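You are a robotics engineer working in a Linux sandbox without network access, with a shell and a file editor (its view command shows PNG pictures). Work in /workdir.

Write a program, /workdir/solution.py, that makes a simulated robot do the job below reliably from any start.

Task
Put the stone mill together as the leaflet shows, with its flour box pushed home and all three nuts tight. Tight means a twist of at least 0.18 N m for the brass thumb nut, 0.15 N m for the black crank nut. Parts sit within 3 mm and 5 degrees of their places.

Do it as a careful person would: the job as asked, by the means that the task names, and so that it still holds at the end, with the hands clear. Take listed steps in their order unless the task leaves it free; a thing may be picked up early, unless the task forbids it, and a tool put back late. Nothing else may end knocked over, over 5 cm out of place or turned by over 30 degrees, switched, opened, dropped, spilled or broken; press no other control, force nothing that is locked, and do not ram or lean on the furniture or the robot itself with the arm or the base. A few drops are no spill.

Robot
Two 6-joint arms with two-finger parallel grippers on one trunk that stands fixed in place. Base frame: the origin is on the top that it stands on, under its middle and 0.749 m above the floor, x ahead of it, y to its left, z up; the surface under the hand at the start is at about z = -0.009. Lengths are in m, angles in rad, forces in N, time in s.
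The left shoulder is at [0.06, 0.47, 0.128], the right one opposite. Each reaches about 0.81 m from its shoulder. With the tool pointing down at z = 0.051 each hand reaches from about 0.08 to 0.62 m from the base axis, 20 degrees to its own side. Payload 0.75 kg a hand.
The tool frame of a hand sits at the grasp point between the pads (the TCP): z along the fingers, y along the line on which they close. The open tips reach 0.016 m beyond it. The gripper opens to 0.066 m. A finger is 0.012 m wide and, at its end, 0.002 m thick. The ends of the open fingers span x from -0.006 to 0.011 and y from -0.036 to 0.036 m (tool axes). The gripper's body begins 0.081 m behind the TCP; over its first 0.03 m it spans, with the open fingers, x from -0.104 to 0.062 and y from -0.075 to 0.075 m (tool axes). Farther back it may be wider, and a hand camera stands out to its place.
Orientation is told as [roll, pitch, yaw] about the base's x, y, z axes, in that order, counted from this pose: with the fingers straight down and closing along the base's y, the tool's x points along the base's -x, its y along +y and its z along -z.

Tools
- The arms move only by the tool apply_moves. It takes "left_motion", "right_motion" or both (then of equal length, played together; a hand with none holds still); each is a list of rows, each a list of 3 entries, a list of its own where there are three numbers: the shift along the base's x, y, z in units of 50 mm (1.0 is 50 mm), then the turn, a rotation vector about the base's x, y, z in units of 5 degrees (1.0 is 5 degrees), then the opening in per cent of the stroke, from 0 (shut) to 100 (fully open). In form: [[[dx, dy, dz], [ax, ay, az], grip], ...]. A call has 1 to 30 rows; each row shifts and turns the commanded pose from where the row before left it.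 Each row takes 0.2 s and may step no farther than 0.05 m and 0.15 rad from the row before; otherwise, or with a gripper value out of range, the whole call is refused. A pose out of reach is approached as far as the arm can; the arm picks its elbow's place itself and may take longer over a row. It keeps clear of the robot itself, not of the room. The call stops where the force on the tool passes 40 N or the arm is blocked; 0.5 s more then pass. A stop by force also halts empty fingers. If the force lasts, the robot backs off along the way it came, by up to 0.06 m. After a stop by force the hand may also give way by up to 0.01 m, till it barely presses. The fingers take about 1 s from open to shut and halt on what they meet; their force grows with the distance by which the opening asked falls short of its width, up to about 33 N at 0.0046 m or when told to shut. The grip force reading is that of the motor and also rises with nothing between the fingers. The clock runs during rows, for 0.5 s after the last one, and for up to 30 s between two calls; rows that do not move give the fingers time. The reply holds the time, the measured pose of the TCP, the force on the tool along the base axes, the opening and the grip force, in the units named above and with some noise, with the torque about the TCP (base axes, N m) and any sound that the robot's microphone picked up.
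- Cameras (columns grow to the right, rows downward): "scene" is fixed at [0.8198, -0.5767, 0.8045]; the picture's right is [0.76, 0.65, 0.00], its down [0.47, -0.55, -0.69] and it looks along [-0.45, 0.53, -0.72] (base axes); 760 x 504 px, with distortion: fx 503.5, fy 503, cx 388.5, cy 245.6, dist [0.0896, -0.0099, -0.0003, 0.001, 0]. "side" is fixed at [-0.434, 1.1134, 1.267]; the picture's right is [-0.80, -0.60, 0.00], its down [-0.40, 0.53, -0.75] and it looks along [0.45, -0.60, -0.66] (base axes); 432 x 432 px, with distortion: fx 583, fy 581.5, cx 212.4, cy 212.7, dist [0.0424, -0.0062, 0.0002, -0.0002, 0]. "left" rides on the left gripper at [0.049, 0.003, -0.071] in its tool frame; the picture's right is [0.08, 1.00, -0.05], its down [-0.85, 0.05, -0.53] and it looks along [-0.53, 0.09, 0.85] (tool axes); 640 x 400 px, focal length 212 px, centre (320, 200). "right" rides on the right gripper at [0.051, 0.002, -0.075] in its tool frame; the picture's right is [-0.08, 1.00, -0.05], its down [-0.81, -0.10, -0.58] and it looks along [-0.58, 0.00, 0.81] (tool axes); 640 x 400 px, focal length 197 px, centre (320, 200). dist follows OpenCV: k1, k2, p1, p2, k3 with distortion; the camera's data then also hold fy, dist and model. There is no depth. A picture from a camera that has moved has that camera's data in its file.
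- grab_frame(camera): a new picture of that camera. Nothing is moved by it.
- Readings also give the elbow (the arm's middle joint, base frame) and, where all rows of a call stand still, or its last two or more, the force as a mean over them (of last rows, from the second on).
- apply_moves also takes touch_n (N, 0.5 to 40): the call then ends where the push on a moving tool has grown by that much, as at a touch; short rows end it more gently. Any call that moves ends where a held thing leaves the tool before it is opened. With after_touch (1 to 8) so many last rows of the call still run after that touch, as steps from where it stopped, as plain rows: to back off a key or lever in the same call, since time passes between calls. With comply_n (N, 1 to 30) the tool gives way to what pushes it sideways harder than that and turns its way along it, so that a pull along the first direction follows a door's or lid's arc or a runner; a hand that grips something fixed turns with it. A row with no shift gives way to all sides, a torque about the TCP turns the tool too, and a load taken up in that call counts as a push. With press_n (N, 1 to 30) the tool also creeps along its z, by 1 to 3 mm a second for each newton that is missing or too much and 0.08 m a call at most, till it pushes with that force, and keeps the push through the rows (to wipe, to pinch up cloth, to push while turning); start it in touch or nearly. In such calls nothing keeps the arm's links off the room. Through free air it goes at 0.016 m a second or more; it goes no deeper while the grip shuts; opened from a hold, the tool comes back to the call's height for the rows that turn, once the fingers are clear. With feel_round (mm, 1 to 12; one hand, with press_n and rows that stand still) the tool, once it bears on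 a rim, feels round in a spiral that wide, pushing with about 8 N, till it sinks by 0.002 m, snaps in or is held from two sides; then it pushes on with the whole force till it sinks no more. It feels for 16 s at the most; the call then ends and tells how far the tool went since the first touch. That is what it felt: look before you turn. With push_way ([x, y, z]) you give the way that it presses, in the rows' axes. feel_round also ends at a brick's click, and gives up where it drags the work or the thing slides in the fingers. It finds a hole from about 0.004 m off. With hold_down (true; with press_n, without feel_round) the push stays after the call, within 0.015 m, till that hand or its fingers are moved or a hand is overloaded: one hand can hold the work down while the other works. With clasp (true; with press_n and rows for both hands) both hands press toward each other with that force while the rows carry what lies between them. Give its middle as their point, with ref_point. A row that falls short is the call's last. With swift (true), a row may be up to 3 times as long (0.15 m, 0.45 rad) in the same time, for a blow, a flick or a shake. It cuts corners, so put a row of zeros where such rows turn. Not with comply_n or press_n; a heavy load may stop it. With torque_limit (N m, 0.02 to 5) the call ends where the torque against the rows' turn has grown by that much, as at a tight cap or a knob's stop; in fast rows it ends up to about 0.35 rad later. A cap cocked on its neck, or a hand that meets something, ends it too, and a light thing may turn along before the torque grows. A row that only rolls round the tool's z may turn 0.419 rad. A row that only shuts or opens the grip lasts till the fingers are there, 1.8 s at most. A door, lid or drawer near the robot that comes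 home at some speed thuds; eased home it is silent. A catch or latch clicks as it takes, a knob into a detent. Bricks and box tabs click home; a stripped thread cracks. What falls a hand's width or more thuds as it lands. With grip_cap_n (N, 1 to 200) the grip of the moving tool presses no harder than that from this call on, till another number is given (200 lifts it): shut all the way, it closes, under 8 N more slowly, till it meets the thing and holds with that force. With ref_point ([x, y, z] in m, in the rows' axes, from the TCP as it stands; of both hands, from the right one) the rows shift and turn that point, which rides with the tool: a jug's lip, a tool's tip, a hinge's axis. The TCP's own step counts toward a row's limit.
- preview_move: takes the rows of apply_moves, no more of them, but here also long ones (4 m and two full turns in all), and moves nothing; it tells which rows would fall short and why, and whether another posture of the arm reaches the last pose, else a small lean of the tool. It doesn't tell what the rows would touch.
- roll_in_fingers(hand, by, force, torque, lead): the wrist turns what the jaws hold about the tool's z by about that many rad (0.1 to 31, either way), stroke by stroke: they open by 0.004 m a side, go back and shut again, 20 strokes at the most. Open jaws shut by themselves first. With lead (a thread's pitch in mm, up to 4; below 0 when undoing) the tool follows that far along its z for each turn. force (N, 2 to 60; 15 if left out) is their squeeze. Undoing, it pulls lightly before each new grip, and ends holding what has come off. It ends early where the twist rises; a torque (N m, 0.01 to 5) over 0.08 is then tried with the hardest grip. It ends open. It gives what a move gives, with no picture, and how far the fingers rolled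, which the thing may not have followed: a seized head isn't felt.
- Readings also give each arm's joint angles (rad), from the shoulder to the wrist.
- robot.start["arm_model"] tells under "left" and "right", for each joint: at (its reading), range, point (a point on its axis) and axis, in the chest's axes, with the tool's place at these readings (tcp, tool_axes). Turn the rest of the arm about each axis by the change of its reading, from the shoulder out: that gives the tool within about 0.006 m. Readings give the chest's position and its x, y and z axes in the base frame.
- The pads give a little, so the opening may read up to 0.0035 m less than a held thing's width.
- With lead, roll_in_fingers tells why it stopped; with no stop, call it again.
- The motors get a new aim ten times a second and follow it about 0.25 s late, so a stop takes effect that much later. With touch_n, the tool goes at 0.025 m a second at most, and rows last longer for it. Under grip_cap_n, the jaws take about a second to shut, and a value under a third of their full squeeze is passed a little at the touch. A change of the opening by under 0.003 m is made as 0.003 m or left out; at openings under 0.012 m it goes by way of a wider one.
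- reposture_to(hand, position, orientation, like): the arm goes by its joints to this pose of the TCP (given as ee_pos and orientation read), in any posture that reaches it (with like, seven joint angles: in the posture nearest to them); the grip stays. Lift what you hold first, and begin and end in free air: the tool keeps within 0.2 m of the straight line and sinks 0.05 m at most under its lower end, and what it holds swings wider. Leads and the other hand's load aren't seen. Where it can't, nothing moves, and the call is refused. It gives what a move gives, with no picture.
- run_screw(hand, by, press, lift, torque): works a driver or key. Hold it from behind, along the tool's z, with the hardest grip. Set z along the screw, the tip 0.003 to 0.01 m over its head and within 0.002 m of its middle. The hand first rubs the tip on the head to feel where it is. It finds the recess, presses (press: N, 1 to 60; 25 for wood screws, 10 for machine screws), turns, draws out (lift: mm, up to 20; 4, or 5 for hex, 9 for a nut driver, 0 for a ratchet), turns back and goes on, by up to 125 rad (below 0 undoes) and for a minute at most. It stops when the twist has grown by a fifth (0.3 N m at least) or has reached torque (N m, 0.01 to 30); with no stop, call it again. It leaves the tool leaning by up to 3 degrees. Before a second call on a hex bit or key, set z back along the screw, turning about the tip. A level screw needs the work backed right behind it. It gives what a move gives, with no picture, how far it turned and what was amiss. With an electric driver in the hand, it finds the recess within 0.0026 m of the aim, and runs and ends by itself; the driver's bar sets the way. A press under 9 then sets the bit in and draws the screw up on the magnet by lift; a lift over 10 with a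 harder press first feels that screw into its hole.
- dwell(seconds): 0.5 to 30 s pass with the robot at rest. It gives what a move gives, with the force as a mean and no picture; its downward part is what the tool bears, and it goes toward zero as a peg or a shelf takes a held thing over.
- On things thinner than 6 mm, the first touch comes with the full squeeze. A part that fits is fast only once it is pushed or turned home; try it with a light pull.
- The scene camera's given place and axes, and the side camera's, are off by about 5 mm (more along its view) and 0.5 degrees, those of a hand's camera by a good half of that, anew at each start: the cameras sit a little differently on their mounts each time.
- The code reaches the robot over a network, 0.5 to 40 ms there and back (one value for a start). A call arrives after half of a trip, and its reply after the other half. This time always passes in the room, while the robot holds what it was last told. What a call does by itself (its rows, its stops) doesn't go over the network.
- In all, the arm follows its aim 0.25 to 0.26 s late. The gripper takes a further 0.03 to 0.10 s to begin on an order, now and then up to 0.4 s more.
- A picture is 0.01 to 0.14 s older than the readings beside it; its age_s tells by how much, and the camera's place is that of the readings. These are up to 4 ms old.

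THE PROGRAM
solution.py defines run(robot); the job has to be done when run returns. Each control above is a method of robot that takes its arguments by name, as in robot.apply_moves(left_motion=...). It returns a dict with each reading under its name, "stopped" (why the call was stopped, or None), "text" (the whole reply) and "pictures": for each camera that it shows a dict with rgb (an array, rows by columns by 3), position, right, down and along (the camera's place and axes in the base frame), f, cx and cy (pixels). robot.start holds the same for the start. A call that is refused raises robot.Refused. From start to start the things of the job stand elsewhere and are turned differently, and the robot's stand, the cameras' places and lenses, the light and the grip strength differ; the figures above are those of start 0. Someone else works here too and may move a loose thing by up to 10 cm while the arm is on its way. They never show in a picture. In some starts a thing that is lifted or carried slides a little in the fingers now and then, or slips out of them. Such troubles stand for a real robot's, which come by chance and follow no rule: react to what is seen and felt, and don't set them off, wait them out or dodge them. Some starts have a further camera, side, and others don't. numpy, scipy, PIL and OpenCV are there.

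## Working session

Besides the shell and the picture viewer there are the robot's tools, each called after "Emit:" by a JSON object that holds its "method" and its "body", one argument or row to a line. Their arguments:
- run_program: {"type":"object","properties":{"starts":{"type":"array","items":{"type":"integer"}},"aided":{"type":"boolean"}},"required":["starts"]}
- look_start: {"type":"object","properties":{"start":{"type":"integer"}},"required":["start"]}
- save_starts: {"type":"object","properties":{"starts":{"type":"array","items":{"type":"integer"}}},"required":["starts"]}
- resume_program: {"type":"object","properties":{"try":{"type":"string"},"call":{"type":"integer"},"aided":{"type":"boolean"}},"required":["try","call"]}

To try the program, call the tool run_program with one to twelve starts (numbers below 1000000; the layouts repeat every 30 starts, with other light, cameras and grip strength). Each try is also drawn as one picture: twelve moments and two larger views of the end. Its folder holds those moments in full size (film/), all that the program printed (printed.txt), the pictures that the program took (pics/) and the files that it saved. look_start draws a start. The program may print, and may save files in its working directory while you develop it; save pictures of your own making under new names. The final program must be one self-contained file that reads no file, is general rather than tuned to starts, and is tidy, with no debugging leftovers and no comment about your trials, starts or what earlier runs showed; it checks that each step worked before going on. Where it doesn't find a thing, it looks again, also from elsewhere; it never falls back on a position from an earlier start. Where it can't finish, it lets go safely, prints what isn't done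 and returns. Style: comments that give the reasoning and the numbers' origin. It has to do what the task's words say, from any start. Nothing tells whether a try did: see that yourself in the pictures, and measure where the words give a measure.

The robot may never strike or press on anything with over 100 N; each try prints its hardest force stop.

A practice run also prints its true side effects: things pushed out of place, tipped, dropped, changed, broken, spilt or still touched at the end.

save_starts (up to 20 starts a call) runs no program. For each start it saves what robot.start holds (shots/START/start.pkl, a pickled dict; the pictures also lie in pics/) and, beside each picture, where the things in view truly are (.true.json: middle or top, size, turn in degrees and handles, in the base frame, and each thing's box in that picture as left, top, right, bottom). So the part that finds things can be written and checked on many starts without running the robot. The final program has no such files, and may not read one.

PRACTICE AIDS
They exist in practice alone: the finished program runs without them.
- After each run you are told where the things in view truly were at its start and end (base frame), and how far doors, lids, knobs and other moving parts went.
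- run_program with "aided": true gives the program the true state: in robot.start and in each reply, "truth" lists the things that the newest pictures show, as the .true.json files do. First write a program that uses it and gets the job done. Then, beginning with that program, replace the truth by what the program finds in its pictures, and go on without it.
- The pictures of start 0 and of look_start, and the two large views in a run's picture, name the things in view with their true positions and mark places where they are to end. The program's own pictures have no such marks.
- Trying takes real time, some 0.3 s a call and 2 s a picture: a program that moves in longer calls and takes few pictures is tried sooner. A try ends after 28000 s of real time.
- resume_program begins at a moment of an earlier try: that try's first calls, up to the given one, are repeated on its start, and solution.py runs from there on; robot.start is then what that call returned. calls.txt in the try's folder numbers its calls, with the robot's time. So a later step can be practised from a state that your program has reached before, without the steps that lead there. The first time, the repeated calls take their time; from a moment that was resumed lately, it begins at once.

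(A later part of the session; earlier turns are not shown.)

```bash
cd /workdir && cat src/d_arm.py src/e_bench.py
```

```text
# ======================================================================================
# One arm: kinematics, the gripper's shape, and moving in spite of soft joints
# ======================================================================================

# Links and ranges as robot.start["arm_model"] gives them. Joints are counted here without the
# dummy third one, and on both arms in the sense of the right one.
UPPER_ARM, FOREARM, HAND = np.array([0.05955, 0.0, 0.3]), 0.3, 0.1997
# The elbow is stretched at 0.2, and the robot doesn't take its wrist through straight (0).
JOINT_LOW = np.array([-3.054, -1.815, 0.2, -3.054, 0.0, -3.054])
JOINT_HIGH = np.array([3.054, 1.222, 3.107, 3.054, 2.199, 3.054])
# Room for the readings' offsets (up to 0.09 rad) and for the command's lead over the joint.
# Near those two straight postures a millimetre at the tool takes much of a joint's way.
JOINT_LOW += [0.1, 0.1, 0.38, 0.2, 0.3, 0.2]
JOINT_HIGH -= [0.1, 0.08, 0.2, 0.2, 0.12, 0.2]
LEARNING = np.array([0.2, 0.7, 0.3, 0.12, 0.15, 0.12])  # less where the lead is mostly chance
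STIFFNESS = np.array([165, 165, 165, 70, 70, 14])  # N m a radian, from a blocked tool's readings
STROKE = 0.066
PAD = np.array([2.7, 0.0, 11.0]) * MM  # the middle of the fingers' last 10 mm, in the tool frame

# The gripper in mm (tool frame), measured in pictures that one hand took of the other. Each
# entry: z0, z1, (x0, x1, y0, y1) at z0 and at z1. A finger's y counts from its pad.
FINGER = [(-35, 16, (-19.9, 17.8, 0, 24.4), (-2.2, 7.6, 0, 1.5)),
          (-45, -35, (-30, 32, 0, 29), (-19.9, 17.8, 0, 24.4)),
          (-62, -45, (-30, 32, 0, 29), None), (-81, -62, (-22, 22, 0, 29), None)]
PALM = [(-105, -81, (-22, 22, -75, 75), None), (-230, -105, (-40, 28, -32, 32), None),
        (-115, -92, (-60, -22, -16, 16), (-40, -22, -16, 16)),
        (-145, -100, (-112, -60, -22, 22), None), (-97, -70, (37, 63, -13, 13), None)]
CAMERA = Shape([Prism(oblong(*PALM[-1][2]), *PALM[-1][:2])], spacing=400)
LINK = Shape([rod(45, -30, 330, sides=8)], spacing=400)


class Trouble(Exception):
    """A step didn't go as planned."""


class Stuck(Exception):
    """The job can't go on."""


class Moved(Trouble):
    """A part isn't where it was last known to be."""

    def __init__(self, part, how="isn't where it was"):
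        super().__init__(f"the {part.name} {how}")
        self.part = part


def gripper_blocks(opening):
    def placed(span, sign):
        return (*span[:2], *sorted(sign * (opening / 2 + y) for y in span[2:]))

    return ([(z0, z1, placed(low, sign), placed(high or low, sign))
             for z0, z1, low, high in FINGER for sign in (-1, 1)]
            + [(z0, z1, low, high or low) for z0, z1, low, high in PALM])


@functools.cache
def gripper_shape(opening):
    """The gripper as something that hides things, with 1 mm to spare; opening in mm."""
    spare = np.array([-1, 1, -1, 1])
    return Shape([Prism(oblong(*(low + spare)), z0, z1 + 1, top=oblong(*(high + spare)))
                  for z0, z1, low, high in gripper_blocks(opening)[:-1]], spacing=200)


@functools.cache
def gripper_balls(opening):
    """Balls (x, y, z, radius in m) that fill the gripper; opening in mm."""
    def spread(low, high, radius):
        inset = min(0.8 * radius, (high - low) / 2)
        count = 1 + int(np.ceil((high - low - 2.1 * radius) / (1.5 * radius)))
        return np.linspace(low + inset, high - inset, count) if count > 1 else [(low + high) / 2]

    balls = []
    for z0, z1, low, high in gripper_blocks(opening):
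        z = z1
        while z > z0 + 3:
            x0, x1, y0, y1 = np.add(low, np.subtract(high, low) * (z - z0) / (z1 - z0))
            radius = np.clip(min(y1 - y0, z1 - z0) / 1.8, 1.2, 10 if z1 > -95 else 20)
            balls += itertools.product(spread(x0, x1, radius), spread(y0, y1, radius),
                                       [max(z - 0.8 * radius, z0 + 0.8 * radius)], [radius])
            z -= max(1.5 * radius, 3)
    return np.array(balls) * MM


def fingertip_shape(opening):
    """The fingers' outline near the tips, where their inner faces fall back by 4.7 mm in 51."""
    shape = Shape([Prism(oblong(-19.9, 17.75, *sorted(sign * (opening / 2 + np.r_[4.74, 24.4]))),
                         -35, 16,
                         top=oblong(-2.23, 7.61, *sorted(sign * (opening / 2 + np.r_[0, 1.53]))))
                   for sign in (-1, 1)], spacing=0.5)
    shape.crease[:] = False
    shape.face_a[shape.points[:, 2] < -20] = 0  # farther back the fingers are curved
    return shape


def chain(joints):
    """The frames of shoulder, elbow and tool, from the shoulder's place."""
    q = np.moveaxis(joints, -1, 0)
    shoulder = turn(2, q[0]) @ turn(1, q[1])
    elbow = shoulder @ shift(*UPPER_ARM) @ turn(1, q[2])
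    wrist = elbow @ shift(z=FOREARM) @ turn(2, q[3]) @ turn(1, q[4]) @ turn(2, q[5])
    return np.array([shoulder, elbow, wrist @ shift(z=HAND)])


def unchain(poses):
    """Joint angles for tool poses from the shoulder; out of reach, the elbow is stretched."""
    wrist = apply(poses, [0, 0, -HAND])
    upper, kink = norm(UPPER_ARM), np.arctan2(UPPER_ARM[0], UPPER_ARM[2])
    bend = np.arccos(np.clip((norm(wrist) ** 2 - upper ** 2 - FOREARM ** 2)
                             / (2 * upper * FOREARM), -1, 1))
    swing = np.arctan2(wrist[..., 1], wrist[..., 0])
    reach = (np.arctan2(norm(wrist[..., :2]), wrist[..., 2])
             - np.arctan2(FOREARM * np.sin(bend), upper + FOREARM * np.cos(bend)))
    rest = inverse(turn(2, swing) @ turn(1, reach + bend)) @ poses
    return np.stack([swing, reach - kink, bend + kink, np.arctan2(rest[..., 1, 2], rest[..., 0, 2]),
                     lean(rest), np.arctan2(rest[..., 2, 1], -rest[..., 2, 0])], -1)


def slack(joints):
    """How far the joint that is nearest to its limit may still go."""
    return np.minimum(joints - JOINT_LOW, JOINT_HIGH - joints).min(-1)


def loads(joints):
    """The weight's moment on shoulder and elbow, as a share of that of the level arm."""
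    elbow = np.sin(joints[..., 1] + joints[..., 2])
    return 0.6 * np.sin(joints[..., 1] + 0.2) + 0.4 * elbow, elbow


class Arm:
    """Poses and joint angles here are the true ones, as far as calibration knows them; what
    the robot reads is called told."""

    def __init__(self, robot, side):
        self.robot, self.side = robot, side
        self.mirror = 1 if side == "right" else -1
        self.shoulder = np.add(robot.start["chest position"],
                               robot.start["arm_model"][side]["point"][1])
        # The six joints' offsets, shoulder and elbow flex, the shoulder's shift and its tilt.
        self.errors = np.zeros(13)
        self.local = np.eye(4)     # what the latest look at the mill showed to be left over
        self.grip = 100.0
        self.held = None           # a Body whose pose is given in the tool frame
        self.read(robot.start)
        self.mount = inverse(self.told_pose) @ View(robot.start["pictures"][side]).pose
        self.aim = self.told_pose  # the commanded pose, from which rows count
        self.stop = None           # why the last move was cut short
        self.learnt = np.zeros((2, 6))  # see leads()

    def read(self, reply):
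        side, mirror = self.side, self.mirror
        axes = Rotation.from_euler("xyz", reply[side + "_orientation"]).as_matrix() * [-1, 1, -1]
        self.told_pose = make_pose(axes, reply[side + "_ee_pos"])
        self.told = np.delete(reply[side + "_joint angles"], 2) * [mirror, 1, 1, mirror, 1, mirror]
        self.opening = reply[side + "_grip_width"]
        self.reply = reply

    def root(self, errors):
        return nudged(shift(*self.shoulder), np.r_[errors[8:], 0])

    def frames(self, joints):
        return self.local @ self.root(self.errors) @ chain(joints)

    def forward(self, joints):
        return self.frames(joints)[2]

    def solve(self, poses):
        return unchain(inverse(self.local @ self.root(self.errors)) @ poses)

    def solve_told(self, pose):
        return unchain(shift(*-self.shoulder) @ pose)

    def corrected(self, told, told_pose, errors):
        """The true pose for readings; the pose is told more finely than the angles."""
        joints = told + errors[:6]
        joints[1:3] += errors[6:8] * loads(told)
        return (self.root(errors) @ chain(joints)[2]
                @ inverse(shift(*self.shoulder) @ chain(told)[2]) @ told_pose)

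    @property
    def pose(self):
        return self.local @ self.corrected(self.told, self.told_pose, self.errors)

    @property
    def joints(self):
        return self.solve(self.pose)

    def balls(self, joints, opening=None):
        """Centres (a set for each row of joints) and radii of balls that fill the arm."""
        gripper = gripper_balls(round((self.opening if opening is None else opening) / MM))
        shoulder, elbow, tool = self.frames(joints)
        shares = np.linspace(0.2, 1, 9)[:, None]
        centres = [apply(tool, gripper[:, :3]), apply(shoulder, shares * UPPER_ARM),
                   apply(elbow, (shares - 0.1) * FOREARM * UP)]
        return np.concatenate(centres, -2), np.r_[gripper[:, 3], [0.045] * 18]

    def bodies(self, pose=None, opening=None):
        """The gripper, its camera and the two long links, as things in the way."""
        pose = self.pose if pose is None else pose
        shoulder, elbow, _ = self.frames(self.solve(pose))
        return [Body("gripper", gripper_shape(round((opening or self.opening) / MM)), pose),
                Body("camera", CAMERA, pose), Body("forearm", LINK, elbow),
                Body("upper arm", LINK, shoulder @ turn(1, 0.2))]

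    def find_mount(self, picture):
        """Correct the camera's place on the hand from where it sees the open fingertips."""
        view = View(picture, self.mount)
        tips = Body("fingertips", fingertip_shape(self.opening / MM), np.eye(4))
        scores = cv2.blur(view.shift_scores(*view.edges(tips), 25), (5, 5))
        middle = np.array([0, 0, 0.005])
        ray = view.rays(view.project(middle) + cv2.minMaxLoc(scores)[3] - 25)
        guess = shift(*(view.eye + ray * norm(middle - view.eye) - middle))
        fit = fit_pose([view], [tips.at(guess)], [0.003] * 3 + [0.005] * 3,
                       spreads=(8, 6, 4, 3, 2, 1), prior=np.eye(4))
        return fit.support, inverse(fit.pose) @ self.mount

    def leads(self, joints):
        """How far the command is ahead of each joint as it slides backward, and forward: a
        rough rule from moving the joints to and fro, plus what this arm's moves have shown."""
        shoulder, elbow = loads(joints)
        sag = np.array([0, -0.026 * shoulder, -0.006 * elbow, 0, 0, 0])
        friction = np.array([0.003, 0.004 + 0.02 * abs(shoulder), 0.01, 0.003, 0.005, 0.003])
        return np.sort([sag - friction, sag + friction] + self.learnt, axis=0)

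    @property
    def lead(self):
        return self.solve_told(self.aim) - self.solve_told(self.told_pose)

    def follow(self, path, opening=None, touching=False, rest=0, torques=0.0, **options):
        """Go through rows of joint angles; False if the call was cut short. A joint stays put
        till its command is ahead by what friction takes, so that lead is added as it sets off.
        The motors count in steps of 0.0015 rad; less than that isn't worth setting off for."""
        if opening is not None:
            self.grip = float(np.clip(100 * opening / STROKE, 0, 100))
        if self.stop and len(path):
            self.restate_aim()
        before = self.joints
        offsets = self.solve_told(self.told_pose) - before
        lead, sliding, aims = np.clip(self.lead, *self.leads(before)), np.zeros(6), []
        for joints in path:
            share = np.clip(np.abs(joints - before) / 0.002, 0, 1)
            lead += share * (np.choose(joints > before, self.leads(joints)) - lead)
            sliding += share * (np.sign(joints - before) - sliding)
            aims.append(shift(*self.shoulder) @ chain(joints + offsets + lead + torques / STIFFNESS)[2])
            before = joints
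        arrived = self.command(aims, rest, **options)
        if arrived and not touching:
            misses = self.lead - self.leads(self.joints)
            self.learnt += LEARNING * np.clip([-sliding, sliding], 0, 1) * misses.clip(-0.02, 0.02)
            self.learnt = self.learnt.clip(-LEARNING / 20, LEARNING / 20)
        return arrived

    def command(self, aims, rest=0, **options):
        """Pass the commanded pose through aims, then stand still for some rows."""
        steps = []
        for aim in aims:
            step = step_between(self.aim, aim)
            count = 1 + int(max(norm(step[:3]) / 0.049, norm(step[3:]) / 0.148))
            steps += [step / count] * count
            self.aim = aim
        rows = [[list(step[:3] / 0.05), list(step[3:] / (5 * DEG)), self.grip]
                for step in steps + [np.zeros(6)] * rest]
        for first in range(0, len(rows), 30):
            self.read(self.robot.apply_moves(**{self.side + "_motion": rows[first:first + 30]},
                                             **options))
            stop = self.reply["stopped"] or ("out of reach" in self.reply["text"]) * "out of reach"
            self.stop = stop or self.stop
            if self.held and stop:  # empty fingers take a second to shut
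                self.read(self.robot.dwell(seconds=1))
            if self.held and self.opening < 0.0012:  # the thinnest wall reads 0.0025 m
                part, self.held = self.held.at(self.pose @ self.held.pose), None
                raise Moved(part, "slipped out of the fingers")
            if stop:
                return False
        return True

    def restate_aim(self):
        """Rows add up with some drift, and a stop takes the command back to about where the
        tool rests. A posture is absolute."""
        if self.stop:
            resting = self.solve_told(self.told_pose) + self.leads(self.joints).mean(0)
            self.aim, self.stop = shift(*self.shoulder) @ chain(resting)[2], None
        angles = Rotation.from_matrix(self.aim[:3, :3] * [-1, 1, -1]).as_euler("xyz")
        with contextlib.suppress(self.robot.Refused):
            self.read(self.robot.reposture_to(
                hand=self.side, position=list(self.aim[:3, 3]), orientation=list(angles),
                like=self.reply[self.side + "_joint angles"]))

    def line(self, goal, speed=0.08, start=None):
        """Poses along the straight way to a pose, one for each row of 0.2 s."""
        start = self.pose if start is None else start
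        step = step_between(start, goal)
        count = 1 + int(max(norm(step[:3]), 0.12 * norm(step[3:])) / (0.2 * speed))
        return [nudged(start, step * (k + 1) / count) for k in range(count)]

    def trace(self, poses, **options):
        path = self.solve(np.array(poses))
        if slack(path).min() < min(slack(self.joints), 0) - 0.15:
            raise Trouble(f"the {self.side} arm doesn't reach there")
        return self.follow(path, **options)

    def move(self, goal, speed=0.08, **options):
        return self.trace(self.line(goal, speed), **options)

    def rates(self, point):
        """How a point (tool frame) shifts and turns with each joint: 6 x 6."""
        here, *moved = self.forward(self.joints + 1e-4 * np.eye(7, 6, -1)) @ shift(*point)
        return np.transpose([step_between(here, pose) / 1e-4 for pose in moved])

    def push(self, goal, point, force):
        """Move against a force that is expected at a point. The arm is softer across its reach
        than along it, so merely aiming farther would push askew and tip the wrist."""
        return self.move(goal, 0.005, touching=True, torques=force @ self.rates(point)[:3])

    def wriggle(self, goal, point, radius, twist, rows=24):
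        """Move to a pose while a point (tool frame) circles and twists about the vertical.
        Shoulder and elbow take no part in that: friction would make them jump as they turn back."""
        start = self.pose
        shares = np.arange(1, rows + 1) / rows
        path = self.solve(np.array([nudged(start, s * step_between(start, goal)) for s in shares]))
        rates = self.rates(point) * [1, 0, 0, 1, 1, 1]
        weights = np.diag([1, 1, 0.1, 0.02, 0.02, 0.1])
        phase = np.arange(rows) * 2 * np.pi / 6
        swell = np.sin(np.pi * shares).clip(0) ** 0.3
        steps = np.outer(radius * np.cos(phase), np.eye(6)[0]) + np.outer(radius * np.sin(phase), np.eye(6)[1])
        steps[:, 5] = twist * np.sin(0.62 * phase)
        path += swell[:, None] * steps @ (np.linalg.pinv(weights @ rates) @ weights).T
        return self.follow(path, touching=True)

    def set_opening(self, opening, **options):
        self.follow([], opening, touching=True, rest=2, **options)

    def settle(self, goal, tolerance=0.0007, speed=0.05, **options):
        """Move, and correct what friction has left over; the height matters less."""
        for _ in range(5):
            self.move(goal, speed, **options)
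            if norm(step_between(self.pose, goal) * [1, 1, 0.4, 0.04, 0.04, 0.04]) < tolerance:
                break


# ======================================================================================
# What stands on the table, and ways for the arms between it
# ======================================================================================

TRAVEL_ROOM = 0.03  # on the way the tool sags by up to 0.02 m and cuts corners
TALLEST = 0.155    # of the loose things: the spindle in its block
PARKED = np.array([0, -0.55, 1.7, 0, 1.7, 0])


@functools.cache
def sparse_points(shape):
    """Points on the shape's edges, about 6 mm apart."""
    return shape.points[np.unique(np.round(shape.points / 6), axis=0, return_index=True)[1]]


def gap_to(bodies, part):
    points = part.to_world(sparse_points(part.shape))
    return min(body.distance(points).min() for body in bodies)


class Bench:
    def __init__(self, robot):
        self.robot = robot
        self.arms = [Arm(robot, "left"), Arm(robot, "right")]
        self.table = 0.0   # the table's height and the parts' scale, till they are measured
        self.scale = 1.0
        self.mill = []     # the base, then the parts fitted so far
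        self.loose = []    # what else is on the table
        self.doubtful = []  # loose parts that may lie another way up than they seemed to
        self.shunned = []  # arms with joint angles that have given trouble in this step
        self.unseen = 0.0  # how tall the things may be that haven't been found yet
        self.fixtures = [Body("mast", MAST, np.eye(4))]
        self.fixtures += [Body(arm.side, ARM_FOOT, shift(*arm.shoulder[:2])) for arm in self.arms]
        self.chance = np.random.default_rng(0)

    def other(self, arm):
        return self.arms[arm is self.arms[0]]

    def nearest(self, point):
        return min(self.arms, key=lambda arm: norm(arm.shoulder - point))

    def things(self):
        return self.fixtures + self.mill + self.loose

    def others(self, part):
        return [body for body in self.things() if body is not part]

    def named(self, name):
        return next(body for body in self.mill + self.loose if body.name == name)

    def room(self, arm, joints, opening=None, held=None, ignore=(), floor=0.0, other=None):
        """For each row of joint angles, the gap (up to 0.05 m) between everything else and the
        arm with the held part. The table counts as lower by floor; other stands for the other
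        arm's bodies where it will be elsewhere by then."""
        joints = np.atleast_2d(joints)
        centres, radii = arm.balls(joints, opening)
        gripper = len(radii) - 18
        # The robot keeps its gripper some centimetres off its own upper arm.
        own = norm(centres[:, :gripper:3, None] - centres[:, None, gripper:gripper + 9:2])
        own = (own - radii[:gripper:3, None]).min((1, 2)) - 0.075
        if held is not None:
            points = apply(arm.forward(joints), held.to_world(sparse_points(held.shape)))
            centres = np.concatenate([centres, points], 1)
            radii = np.r_[radii, np.zeros(points.shape[1])]
        gaps = np.minimum(centres[..., 2] - radii - self.table - self.unseen + floor, 0.05)
        gaps[:, gripper:gripper + 9] = 0.05  # the upper arm never points down
        for body in [*self.things(), *(self.other(arm).bodies() if other is None else other)]:
            if body not in ignore:
                near = norm(centres - body.middle) - radii < body.radius + gaps.min(1)[:, None]
                if body.name == arm.side:
                    near[:, gripper:gripper + 9] = False
                if near.any():
                    reach = np.broadcast_to(radii, near.shape)[near]
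                    gaps[near] = np.minimum(gaps[near], body.distance(centres[near]) - reach)
        return np.minimum(gaps.min(1), own)

    def way_out(self, arm, joints):
        """Joint angles, 0.01 m apart, on the roomiest straight way out into free air."""
        pose, ways = arm.forward(joints), []
        inward = unit((arm.shoulder - pose[:3, 3]) * [1, 1, 0])
        for way in unit(np.array([UP, -pose[:3, 2], UP + inward, 0.2 * UP + inward])):
            path = arm.solve(shift(*np.outer(way, np.arange(0, 0.2, 0.01))) @ pose)
            room = np.where(slack(path) > -0.1, self.room(arm, path, held=arm.held), 0)
            last = np.argmax(room.clip(None, TRAVEL_ROOM))
            if room[0] >= TRAVEL_ROOM:
                return path[:1]
            crowding = np.exp(-room[:last + 1] / 0.004).sum() + 100 * (TRAVEL_ROOM - room[last]).clip(0)
            ways.append((crowding, path[:last + 1]))
        return min(ways, key=lambda way: way[0])[1]

    def stations_near(self, arm, end, count):
        """Joint angles to pass: over an end, toward the shoulder, folded up, and some at random."""
        pose = arm.forward(end)
        inward = unit((arm.shoulder - pose[:3, 3]) * [1, 1, 0])
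        rise, back = combinations([0.03, 0.07, 0.13, 0.2, 0.28, 0.36], [0, 0.08, 0.2])
        steps = [*(rise[:, None] * UP + back[:, None] * inward), -0.06 * pose[:3, 2],
                 *self.chance.normal([0, 0, 0.1], 0.08, (count, 3))]
        folded = np.r_[end[0], PARKED[1:5], end[5]]
        folding = np.linspace(end, folded, count) + self.chance.normal(0, 0.15, (count, 6))
        stations = np.vstack([arm.solve(shift(*np.transpose(steps)) @ pose), folded, folding,
                              end - np.outer([0.1, 0.25, 0.5], np.eye(6)[1])])
        return stations[(slack(stations) > 0) & (self.room(arm, stations, held=arm.held) > 0.012)]

    def route(self, arm, ends, wanted, count):
        """Joint angles to pass on the shortest way with the wanted room; None if none is found."""
        def length(a, b):
            return np.abs((a - b) * [0.5, 0.5, 0.4, 0.25, 0.25, 0.12]).sum(-1)

        @functools.cache
        def clear(i, j):
            way = np.linspace(stations[i], stations[j], 2 + int(length(*stations[[i, j]]) / 0.025))
            # Where an end is cramped, the way has to gain room as it leaves that end.
            needed = np.min(end_room - 0.002 + 100 * wanted ** 2 * length(way[:, None], ends), 1)
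            return np.all(self.room(arm, way, held=arm.held) > np.minimum(needed, wanted))

        end_room = self.room(arm, ends, held=arm.held)
        stations = np.vstack([ends, *(self.stations_near(arm, end, count) for end in ends)])
        legs = length(stations[:, None], stations) + 0.15  # each stop takes time
        for _ in range(25 * count):
            before, way = dijkstra(legs, indices=1, return_predecessors=True)[1], [0]
            while before[way[-1]] >= 0:
                way.append(before[way[-1]])
            blocked = [(i, j) for i, j in zip(way, way[1:]) if not clear(i, j)]
            if not blocked:
                return stations[way] if len(way) > 1 else None
            for i, j in blocked:
                legs[i, j] = legs[j, i] = np.inf

    def travel(self, arm, goal, opening=None):
        """Go to joint angles, gathering speed gently after each station and losing it before.
        The fingers go to a new opening only in free air."""
        leaving = self.way_out(arm, arm.joints)
        if opening is not None and abs(min(opening, STROKE) - arm.opening) > 0.002:
            arm.follow(leaving[1:])
            arm.set_opening(opening)
            leaving = self.way_out(arm, arm.joints)
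        arriving = self.way_out(arm, goal)[::-1]
        for wanted, count, speed in ((TRAVEL_ROOM, 10, 1.0), (0.016, 30, 0.4)):
            stations = self.route(arm, np.array([leaving[-1], arriving[0]]), wanted, count)
            if stations is not None:
                break
        else:
            self.shunned.append((arm, goal))
            raise Trouble(f"there is no clear way for the {arm.side} arm")
        path = [*leaving[1:]]
        for start, end in zip(stations, stations[1:]):
            poses = arm.forward(np.linspace(start, end, 9))
            steps = np.array([step_between(a, b) for a, b in zip(poses, poses[1:])])
            count = 8 / speed * max(norm(steps[:, :3]).max() / 0.04, norm(steps[:, 3:]).max() / 0.13,
                            np.abs(end - start).max() / 1.6)
            if count > 0.02:
                pace = np.r_[0.25, 0.6, np.ones(max(int(count - 0.7), 0)), 0.6, 0.25]
                path += [start + (end - start) * share for share in np.cumsum(pace) / pace.sum()]
        arrived = arm.follow(path)
        arm.restate_aim()
        if not arrived or len(arriving) > 1 and not arm.follow(arriving):
            self.shunned.append((arm, goal))
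            raise Trouble(f"the {arm.side} arm was stopped on its way")

    def park(self, arm):
        """Fold the arm up over its own side of the table."""
        if np.abs(arm.joints - PARKED).max() > 0.25:
            self.travel(arm, PARKED, None if arm.held else STROKE)

    def lookouts(self, arm, point, distances, dips, rolls=(0,), slant=20):
        """Joint angles from which the hand's camera sees a point, with the distance, the
        sight's dip and bearing, and the roll about it. The sight passes the fingertips at a
        slant of 27 degrees to the fingers; at a smaller one they don't hide the point."""
        distance, dip, bearing, roll = combinations(distances, np.radians(dips),
                                                    np.arange(24) * 15 * DEG, np.radians(rolls))
        poses = (shift(*point) @ turn(2, bearing) @ turn(1, np.pi / 2 + dip) @ turn(2, roll)
                 @ shift(z=-distance) @ turn(1, slant * DEG) @ shift(*-arm.mount[:3, 3]))
        joints = arm.solve(poses)
        usable = slack(joints) > 0.08
        return [values[usable] for values in (joints, distance, dip, bearing, roll)]

    def go_to_best(self, arm, joints, costs, room=0.025):
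        """Take the open hand to the cheapest joint angles with room and a way; give their index."""
        order, tries = np.argsort(costs), 0
        for first in range(0, len(order), 40):
            batch = order[first:first + 40]
            for index in batch[self.room(arm, joints[batch], STROKE) > room]:
                try:
                    self.travel(arm, joints[index], STROKE)
                    return index
                except Trouble:
                    tries += 1
                    if tries == 4:
                        raise
        raise Trouble(f"the {arm.side} arm has no room there")

    def look(self, arm):
        """A picture from the hand's camera, placed by the calibrated arm."""
        picture = self.robot.grab_frame(camera=arm.side)["pictures"][arm.side]
        return View(picture, arm.pose @ arm.mount, arm.bodies()[:1] + self.other(arm).bodies())
```

```bash
cd /workdir && cat src/c_vision.py src/f_mill.py
```

```text
# ======================================================================================
# Pictures, and fitting a solid's edges to them
# ======================================================================================

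def ramp(values, low, high):
    return np.clip((values - low) / (high - low), 0, 1)


def blur(image, spread):
    return cv2.GaussianBlur(np.float32(image), (0, 0), spread)


class View:
    """A picture with its camera; blockers are solids known to stand in the way."""

    def __init__(self, picture, pose=None, blockers=()):
        self.picture = picture
        axes = np.c_[picture["right"], picture["down"], picture["along"]]
        told = make_pose(Rotation.from_matrix(axes).as_matrix(), picture["position"])
        self.pose = told if pose is None else pose
        self.focal = np.array([picture["f"], picture.get("fy", picture["f"])])
        self.centre = np.array([picture["cx"], picture["cy"]]) - 0.5  # to array indices
        self.lens = picture.get("dist", (0, 0))[:2]
        self.size = np.array(picture["rgb"].shape[1::-1])
        self.blockers = list(blockers)

    @property
    def eye(self):
        return self.pose[:3, 3]

    @property
    @functools.lru_cache(6)  # a few at a time: they are large
    def smooth(self):
        return blur(self.picture["rgb"], 0.6)

    def project(self, points):
        local = (points - self.eye) @ self.pose[:3, :3]
        flat = local[..., :2] / np.maximum(local[..., 2:], 1e-4)
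        r2 = np.sum(flat ** 2, -1, keepdims=True).clip(0, 2)
        return flat * (1 + self.lens[0] * r2 + self.lens[1] * r2 ** 2) * self.focal + self.centre

    def rays(self, pixels):
        flat = bent = (pixels - self.centre) / self.focal
        for _ in range(4):
            r2 = np.sum(flat ** 2, -1, keepdims=True)
            flat = bent / (1 + self.lens[0] * r2 + self.lens[1] * r2 ** 2)
        return unit(np.concatenate([flat, np.ones_like(flat[..., :1])], -1)) @ self.pose[:3, :3].T

    def sample(self, pixels, image=None):
        pixels = np.asarray(pixels, np.float32)
        image = self.smooth if image is None else image
        grid = pixels.reshape(len(pixels), -1, 2)
        values = cv2.remap(image, grid, None, cv2.INTER_LINEAR, borderMode=cv2.BORDER_REPLICATE)
        return values.reshape(pixels.shape[:-1] + image.shape[2:])

    def shows(self, points, others=()):
        pixels = self.project(points)
        shown = np.all((pixels > 3) & (pixels < self.size - 4), 1)
        for body in self.blockers + list(others):
            aside = norm(np.cross(unit(points - self.eye), body.middle - self.eye))
            near = shown & (aside < body.radius)
            if near.any():
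                shown[near] = ~body.hides(self.eye, points[near])
        return shown

    def edges(self, body, others=(), gap=2.0):
        """Points and directions (base frame) of the body's visible edges, some pixels apart."""
        shape = body.shape
        sight = body.to_shape(self.eye) - shape.points
        rim = np.sum(shape.face_a * sight, 1) * np.sum(shape.face_b * sight, 1) < 0
        points = body.to_world(shape.points[shape.crease | rim])
        along = shape.tangents[shape.crease | rim] @ body.pose[:3, :3].T * body.scale * MM
        length = norm(self.project(points + along) - self.project(points)).clip(0, gap)
        keep = np.diff(np.floor(np.cumsum(length) / gap), prepend=0) > 0
        keep[keep] = self.shows(points[keep], [body, *others])
        return points[keep], unit(along[keep])

    def gradients(self):
        """The strength and the direction of the edge at each pixel, both from 0 to 255."""
        gx, gy = (cv2.Sobel(self.smooth, cv2.CV_32F, i, 1 - i, scale=1 / 8) for i in (1, 0))
        xx, xy, yy, light = (cv2.transform(colours, np.ones((1, 3)))
                             for colours in (gx * gx, gx * gy, gy * gy, self.smooth))
        return (np.uint8(255 * edge_strength(np.sqrt(xx + yy), light / 3)),
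                np.uint8(cv2.phase(xx - yy, 2 * xy) * 255 / (2 * np.pi)))

    @property
    @functools.lru_cache(8)
    def edge_maps(self):
        """How clear an edge of each of 12 directions lies within 2 px of each pixel."""
        strength, direction = self.gradients
        shares = np.cos(2 * np.pi * (np.arange(0.5, 256) / 255 - np.arange(12)[:, None] / 12))
        maps = (cv2.multiply(strength, cv2.LUT(direction, share), scale=1 / 255)
                for share in np.uint8(255 * shares.clip(0) ** 4))
        return np.array([cv2.blur(cv2.dilate(edges, None), (3, 3)) for edges in maps])

    def edge_cells(self, points, along):
        """The nearest pixel and the direction's number for points on edges."""
        pixels = self.project(points)
        du, dv = np.moveaxis(self.project(points + 1e-4 * along) - pixels, -1, 0)
        return np.round(pixels).astype(int), np.round(np.arctan2(du, -dv) * 12 / np.pi).astype(int) % 12

    def move_scores(self, points, along, moves):
        """The mean edge map under the points, for each of many small moves of them."""
        pixels, bins = self.edge_cells(apply(moves, points), along @ inverse(moves)[:, :3, :3])
        u, v = np.moveaxis(pixels.clip(0, self.size - 1), -1, 0)
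        return self.edge_maps[bins, v, u].sum(-1) / (255 * max(len(points), 1))

    def shift_scores(self, points, along, reach):
        """The mean edge map under the points, for every shift of the picture up to reach."""
        pixels, bins = self.edge_cells(points, along)
        scores = np.zeros((2 * reach + 1,) * 2, np.float32)
        for (u, v), k in zip(pixels - reach, bins):
            patch = self.edge_maps[k][max(v, 0):v + 2 * reach + 1, max(u, 0):u + 2 * reach + 1]
            scores[max(-v, 0):, max(-u, 0):][:patch.shape[0], :patch.shape[1]] += patch
        return scores / (255 * max(len(points), 1))

    def contrast(self, points, along, reach):
        """The change of colour across edges, every half pixel out to reach on both sides."""
        pixels = self.project(points)
        lengthwise = unit(self.project(points + 1e-4 * along) - pixels)
        across = lengthwise[:, ::-1] * [1, -1]
        offsets = np.arange(-2 * reach - 2, 2 * reach + 3) / 2
        line = pixels[:, None] + offsets[:, None] * across[:, None]
        colour = sum(self.sample(line + k * lengthwise[:, None]) for k in (-1, 0, 1)) / 3
        change = norm(colour[:, 2:] - colour[:, :-2])
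        return offsets[1:-1], across, change, colour[:, 1:-1].mean(2)


def edge_strength(change, brightness):
    """0 to 1; a step of about 5 % of the local brightness a pixel counts half."""
    return change ** 2 / (change ** 2 + (3 + 0.06 * brightness) ** 2)


def match_edges(view, points, along, spread):
    """For each edge point: pixels to the likeliest edge in the picture, its weight, and how
    that distance changes as the point moves."""
    offsets, across, change, brightness = view.contrast(points, along, int(2.5 * spread) + 4)
    before, here, after = change[:, 6:-8], change[:, 7:-7], change[:, 8:-6]
    # Sharpened pictures ring beside a strong edge; such side peaks aren't edges.
    strongest = ndimage.maximum_filter1d(change, 9, axis=1)[:, 7:-7]
    peak = (here >= before) & (here > after) & (here > 0.45 * strongest)
    place = offsets[7:-7] + 0.25 * (before - after) / np.minimum(before + after - 2 * here, -1e-6)
    # A true edge has a calm side; a stone's speckles have none.
    unrest = ndimage.uniform_filter1d(change, 7, axis=1)
    clear = (here - 1.2 * np.minimum(unrest[:, :-14], unrest[:, 14:])).clip(0)
    weight = peak * edge_strength(clear, brightness[:, 7:-7]) * np.exp(-0.5 * (place / spread) ** 2)
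    best = np.arange(len(points)), weight.argmax(1)
    pixels = view.project(points)
    slope = np.stack([np.sum((view.project(points + 1e-5 * axis) - pixels) * across, 1) / 1e-5
                      for axis in np.eye(3)], 1)
    return np.where(weight[best] > 0, place[best], 0), weight[best], slope


class Fit:
    """A fitted pose, the share of the edges that the pictures bear out, and the pictures'
    information (inverse covariance) on a step of that pose."""

    def __init__(self, pose, support=0.0, count=0, information=np.zeros((6, 6))):
        self.pose, self.support, self.count, self.information = pose, support, count, information


def fit_pose(views, bodies, leeway, others=(), spreads=(3, 2, 1.3, 0.8), prior=None, pivot=None):
    """Move bodies (as one) till their edges lie on the pictures'. leeway is the standard
    deviation of three shifts, and of three turns about the pivot, from the first one's prior."""
    start = pose = bodies[0].pose
    prior = start if prior is None else prior
    freedoms = np.eye(6)
    if pivot is not None:
        freedoms[:3, 3:] = np.cross(prior[:3, 3] - pivot, np.eye(3)).T
    stiffness = freedoms.T @ np.diag(1 / np.maximum(leeway, 1e-6) ** 2) @ freedoms
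    for k, spread in enumerate(spreads):
        if k in (0, len(spreads) - 2):  # what is visible changes little on the way
            moved = [body.at(pose @ inverse(start) @ body.pose) for body in bodies]
            seen = []
            for view in views:
                found = [view.edges(body, [*others, *(b for b in moved if b is not body)])
                         for body in moved]
                points, along = (np.vstack(part) for part in zip(*found))
                if len(points):
                    seen.append((view, apply(inverse(pose), points), along @ pose[:3, :3]))
            if sum(len(points) for _, points, _ in seen) < 6:
                return Fit(start)
        for _ in range(3):
            rows = []
            for view, points, along in seen:
                arm = points @ pose[:3, :3].T
                miss, weight, slope = match_edges(view, arm + pose[:3, 3],
                                                  along @ pose[:3, :3].T, spread)
                rows.append(np.c_[miss, weight, slope, np.cross(arm, slope)])
            rows = np.vstack(rows)
            # Neighbouring points err together, so each counts as being good to 1.5 px only.
            weighted = rows[:, 2:] * rows[:, 1:2] / max(spread, 1.5) ** 2
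            information = weighted.T @ rows[:, 2:]
            pull = weighted.T @ rows[:, 0] + stiffness @ step_between(pose, prior)
            pose = nudged(pose, np.linalg.solve(information + stiffness, pull))
    return Fit(pose, rows[:, 1].mean(), len(rows), information)


def search(views, body, poses, reach, slop=0.0, others=()):
    """Slide the body from each pose over the table by up to reach. Gives (score, pose) for the
    best place of each, best first. Each picture may be off by slop, in m at the body."""
    steps = np.linspace(-reach, reach, 2 * int(reach / 0.001) + 1)
    moves = np.transpose(combinations(steps, steps, [0]))
    results = []
    for pose in poses:
        total, weights = np.zeros(len(moves)), 2.0  # a few points alone must not win
        for view in views:
            points, along = view.edges(body.at(pose), others, gap=3.5)
            if len(points) > 5:
                middle = points.mean(0)
                pixels = np.round(view.project(middle + moves) - view.project(middle)).astype(int)
                play = int(slop * view.focal[0] / norm(middle - view.eye))
                span = min(np.abs(pixels).max() + play, 90)
                scores = ndimage.maximum_filter(view.shift_scores(points, along, span), 2 * play + 1)
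                column, row = (pixels + span).clip(0, 2 * span).T
                total += np.sqrt(len(points)) * scores[row, column]
                weights += np.sqrt(len(points))
        results.append((total.max() / weights, shift(*moves[total.argmax()]) @ pose))
    return sorted(results, key=lambda result: -result[0])


def sight_search(view, body, reach):
    """The body's pose that suits a picture whose camera may be turned by some degrees."""
    def swung(pose, step):
        return nudged(shift(*view.eye), step) @ shift(*-view.eye) @ pose

    best, sight = (0.0, body.pose), body.middle - view.eye
    for roll, zoom in itertools.product(np.arange(-6, 7, 2) * DEG, (-0.06, -0.02, 0.02, 0.06)):
        pose = swung(body.pose, np.r_[zoom * sight, roll * unit(sight)])
        for span in (reach, 8):
            points, along = view.edges(body.at(pose), gap=5)
            if len(points) < 20:
                break
            _, score, _, peak = cv2.minMaxLoc(view.shift_scores(points, along, span))
            seen = view.rays(view.project(points.mean(0)) + peak - span)
            pose = swung(pose, np.r_[0, 0, 0, np.cross(unit(points.mean(0) - view.eye), seen)])
        else:
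            best = max(best, (score, pose), key=lambda result: result[0])
    return best[1]


# ======================================================================================
# Finding the mill's base, and calibrating both arms on it
# ======================================================================================

def table_grid(cell, height):
    """Points that cover everything within reach of the arms."""
    x, y = np.meshgrid(np.arange(-0.4, 0.85, cell), np.arange(-0.9, 0.9, cell), indexing="ij")
    return np.stack([x, y, np.full_like(x, height)], -1)


def peaks(scores, apart, least):
    """Indices of local maxima, highest first."""
    found = np.argwhere((scores == ndimage.maximum_filter(scores, apart)) & (scores > least))
    return sorted(map(tuple, found), key=lambda index: -scores[index])


class Sighting:
    """A picture of the base with the arm's readings, and where the base seems to be in it."""

    def __init__(self, arm, view):
        self.arm, self.told, self.told_pose, self.view = arm, arm.told, arm.told_pose, view

    def measure(self, base, reach=0):
        tool = self.arm.corrected(self.told, self.told_pose, self.arm.errors)
        self.view.blockers[0].pose, self.view.pose = tool, tool @ self.arm.mount
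        guess = sight_search(self.view, base, reach) if reach else base.pose
        fit = fit_pose([self.view], [base.at(guess)], [0.02] * 3 + [0.1] * 3,
                       spreads=(5, 3, 2, 1.3, 0.8))
        self.base, self.scale = fit.pose, base.scale
        self.good = fit.support > 0.46 and fit.count > 150
        # No set of offsets explains the arm to better than 0.3 mm and 2 mrad.
        spread = (np.linalg.inv(fit.information + np.eye(6))
                  + np.diag([0.0003] * 3 + [0.002] * 3) ** 2)
        self.weights = self.good * np.linalg.cholesky(np.linalg.inv(spread)).T


class MillFinder(Bench):
    def fixed_views(self):
        blockers = [body for arm in self.arms for body in arm.bodies()] + self.fixtures
        return [View(self.robot.grab_frame(camera=name)["pictures"][name], blockers=blockers)
                for name in ("scene", "side") if name in self.robot.start["pictures"]]

    def find_base(self, views):
        """Try the base's edges on each large patch that is warmer in colour than the table."""
        grid = table_grid(0.005, 0.055)
        fits = []
        for view in views:
            colour = view.sample(view.project(grid))
            shown = view.shows(grid.reshape(-1, 3)).reshape(grid.shape[:2])
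            warmth = (colour[..., 0] - colour[..., 2]) / (colour.sum(2) + 30)
            ahead = shown & (norm(grid[..., :2] - [0.3, 0]) < 0.35)
            if not ahead.any():
                continue
            warm = np.float32(shown & (warmth > np.median(warmth[ahead]) + 0.03))
            patches = cv2.GaussianBlur(warm, (0, 0), 7) - cv2.GaussianBlur(warm, (0, 0), 25)
            for index in peaks(patches, 15, 0.12)[:6]:
                base = Body("base", BASE, shift(*grid[index][:2], self.table))
                poses = base.pose @ turn(2, np.arange(0, 360, 8) * DEG)
                for _, pose in search([view], base, poses, 0.05, 0.005)[:3]:
                    fits += [(fit_pose([view], [Body("base", BASE, pose, scale)],
                                       [0.02, 0.02, 0.001, 0, 0, 0.2]), scale)
                             for scale in (0.94, 0.99, 1.04)]
        fits = [(fit, scale) for fit, scale in fits if fit.count > 120 and fit.support > 0.38]
        fits.sort(key=lambda found: -found[0].support)
        return [Body("base", BASE, fit.pose, scale) for k, (fit, scale) in enumerate(fits)
                if all(norm(fit.pose[:3, 3] - other.pose[:3, 3]) > 0.05 for other, _ in fits[:k])]

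    def calibrate(self, base):
        """Look at the base in many postures. That gives the joints' offsets, the cameras'
        seats, and the base's pose and size. Gives the pictures; None if it isn't the base."""
        self.mill, self.scale = [base], base.scale
        sightings, seats = [], {arm: arm.mount for arm in self.arms}
        for arm in sorted(self.arms, key=lambda arm: norm(arm.shoulder - base.middle)):
            joints, distance = self.lookouts(arm, base.middle, (0.21, 0.26, 0.32),
                                             range(30, 90, 10), range(-180, 180, 30), 22)[:2]
            novelty, mounts = np.minimum(1, 2 - np.abs(joints[:, 5])), []
            for count in range(10):
                self.go_to_best(arm, joints, 5 * distance - novelty)
                novelty = np.minimum(novelty if count else 9,
                                     norm((joints - arm.joints) * [1, 1, 1, 1, 1, 0.4]))
                sightings.append(Sighting(arm, self.look(arm)))
                sightings[-1].measure(base, 50 if count < 3 else 20)
                mounts.append(arm.find_mount(sightings[-1].view.picture))
                seats[arm] = max(mounts, key=lambda found: found[0])[1]
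                self.adjust(sightings, seats)
                if sum(not sighting.good for sighting in sightings[-count - 1:]) > 4:
                    self.park(arm)
                    return None
            self.park(arm)
        views = [sighting.view for sighting in sightings]
        for last in (False, True):
            for sighting in sightings:
                sighting.measure(base)
            self.adjust(sightings, seats)
            placed = [view for view in views if self.anchor(view) is not None]
            if not last:
                self.find_front(placed)
        return placed

    def adjust(self, sightings, seats):
        """Least squares over all sightings so far; seats are the cameras' by the fingertips."""
        base = self.mill[0]
        start, scale = base.pose, base.scale
        # Expected sizes: of the base's error so far; then of Arm.errors and the seat's error.
        of_arm = [0.05] * 6 + [0.005] * 2 + [0.008, 0.003, 0.0015, 0.007, 0.007]
        sizes = np.r_[[0.015] * 3, 0.05, 0.04, (of_arm + [0.001] * 3 + [0.007] * 3) * 2]

        def unpack(shares):
            values = shares * sizes
            arms = {arm: (part[:13], nudged(seats[arm], part[13:]))
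                    for arm, part in zip(self.arms, np.split(values[5:], 2))}
            return nudged(start, np.r_[values[:3], 0, 0, values[3]]), scale + values[4], arms

        def misses(shares):
            pose, size, arms = unpack(shares)
            rows = [shares]
            for sighting in sightings:
                errors, mount = arms[sighting.arm]
                tool = sighting.arm.corrected(sighting.told, sighting.told_pose, errors)
                seen = inverse(tool @ mount) @ pose
                seen[:3, 3] *= sighting.scale / size
                miss = sighting.weights @ step_between(sighting.view.pose @ seen, sighting.base)
                rows.append(miss / (1 + miss @ miss / 20) ** 0.35)  # a false fit counts little
            return np.concatenate(rows)

        result = least_squares(misses, np.zeros(len(sizes)), ftol=1e-4, max_nfev=40)
        base.pose, base.scale, arms = unpack(result.x)
        self.scale, self.table = base.scale, base.pose[2, 3]
        for arm in self.arms:
            arm.errors, arm.mount = arms[arm]

    def anchor(self, view, others=()):
        """Correct a picture's camera by the mill in it; gives that correction, or None."""
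        firm = [body for body in self.mill if body.name not in TURNING]
        fit = fit_pose([view], firm, [0.003] * 3 + [0.008] * 3, spreads=(4, 2.5, 1.5, 0.8),
                       others=[*others, *(body for body in self.things() if body not in firm)])
        if fit.support < 0.3 or fit.count < 60:
            return None
        correction = self.mill[0].pose @ inverse(fit.pose)
        view.pose = correction @ view.pose
        return correction

    def find_front(self, views):
        """But for the opening for the flour box, the base looks much the same from both sides."""
        base, evidence = self.mill[0], 0.0
        for view, side in itertools.product(views, (-1, 1)):
            points = base.to_world(np.transpose(combinations([side * FRONT], [-41, 41],
                                                             range(12, 46, 3))))
            points = points[view.shows(points, [base])]
            if len(points):
                weight = match_edges(view, points, np.tile(UP, (len(points), 1)), 1.0)[1]
                evidence += side * np.sum(weight - 0.25)
        if evidence < 0:
            base.pose = base.pose @ shift(2 * BASE.middle[0] * self.scale * MM) @ turn(2, np.pi)
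```

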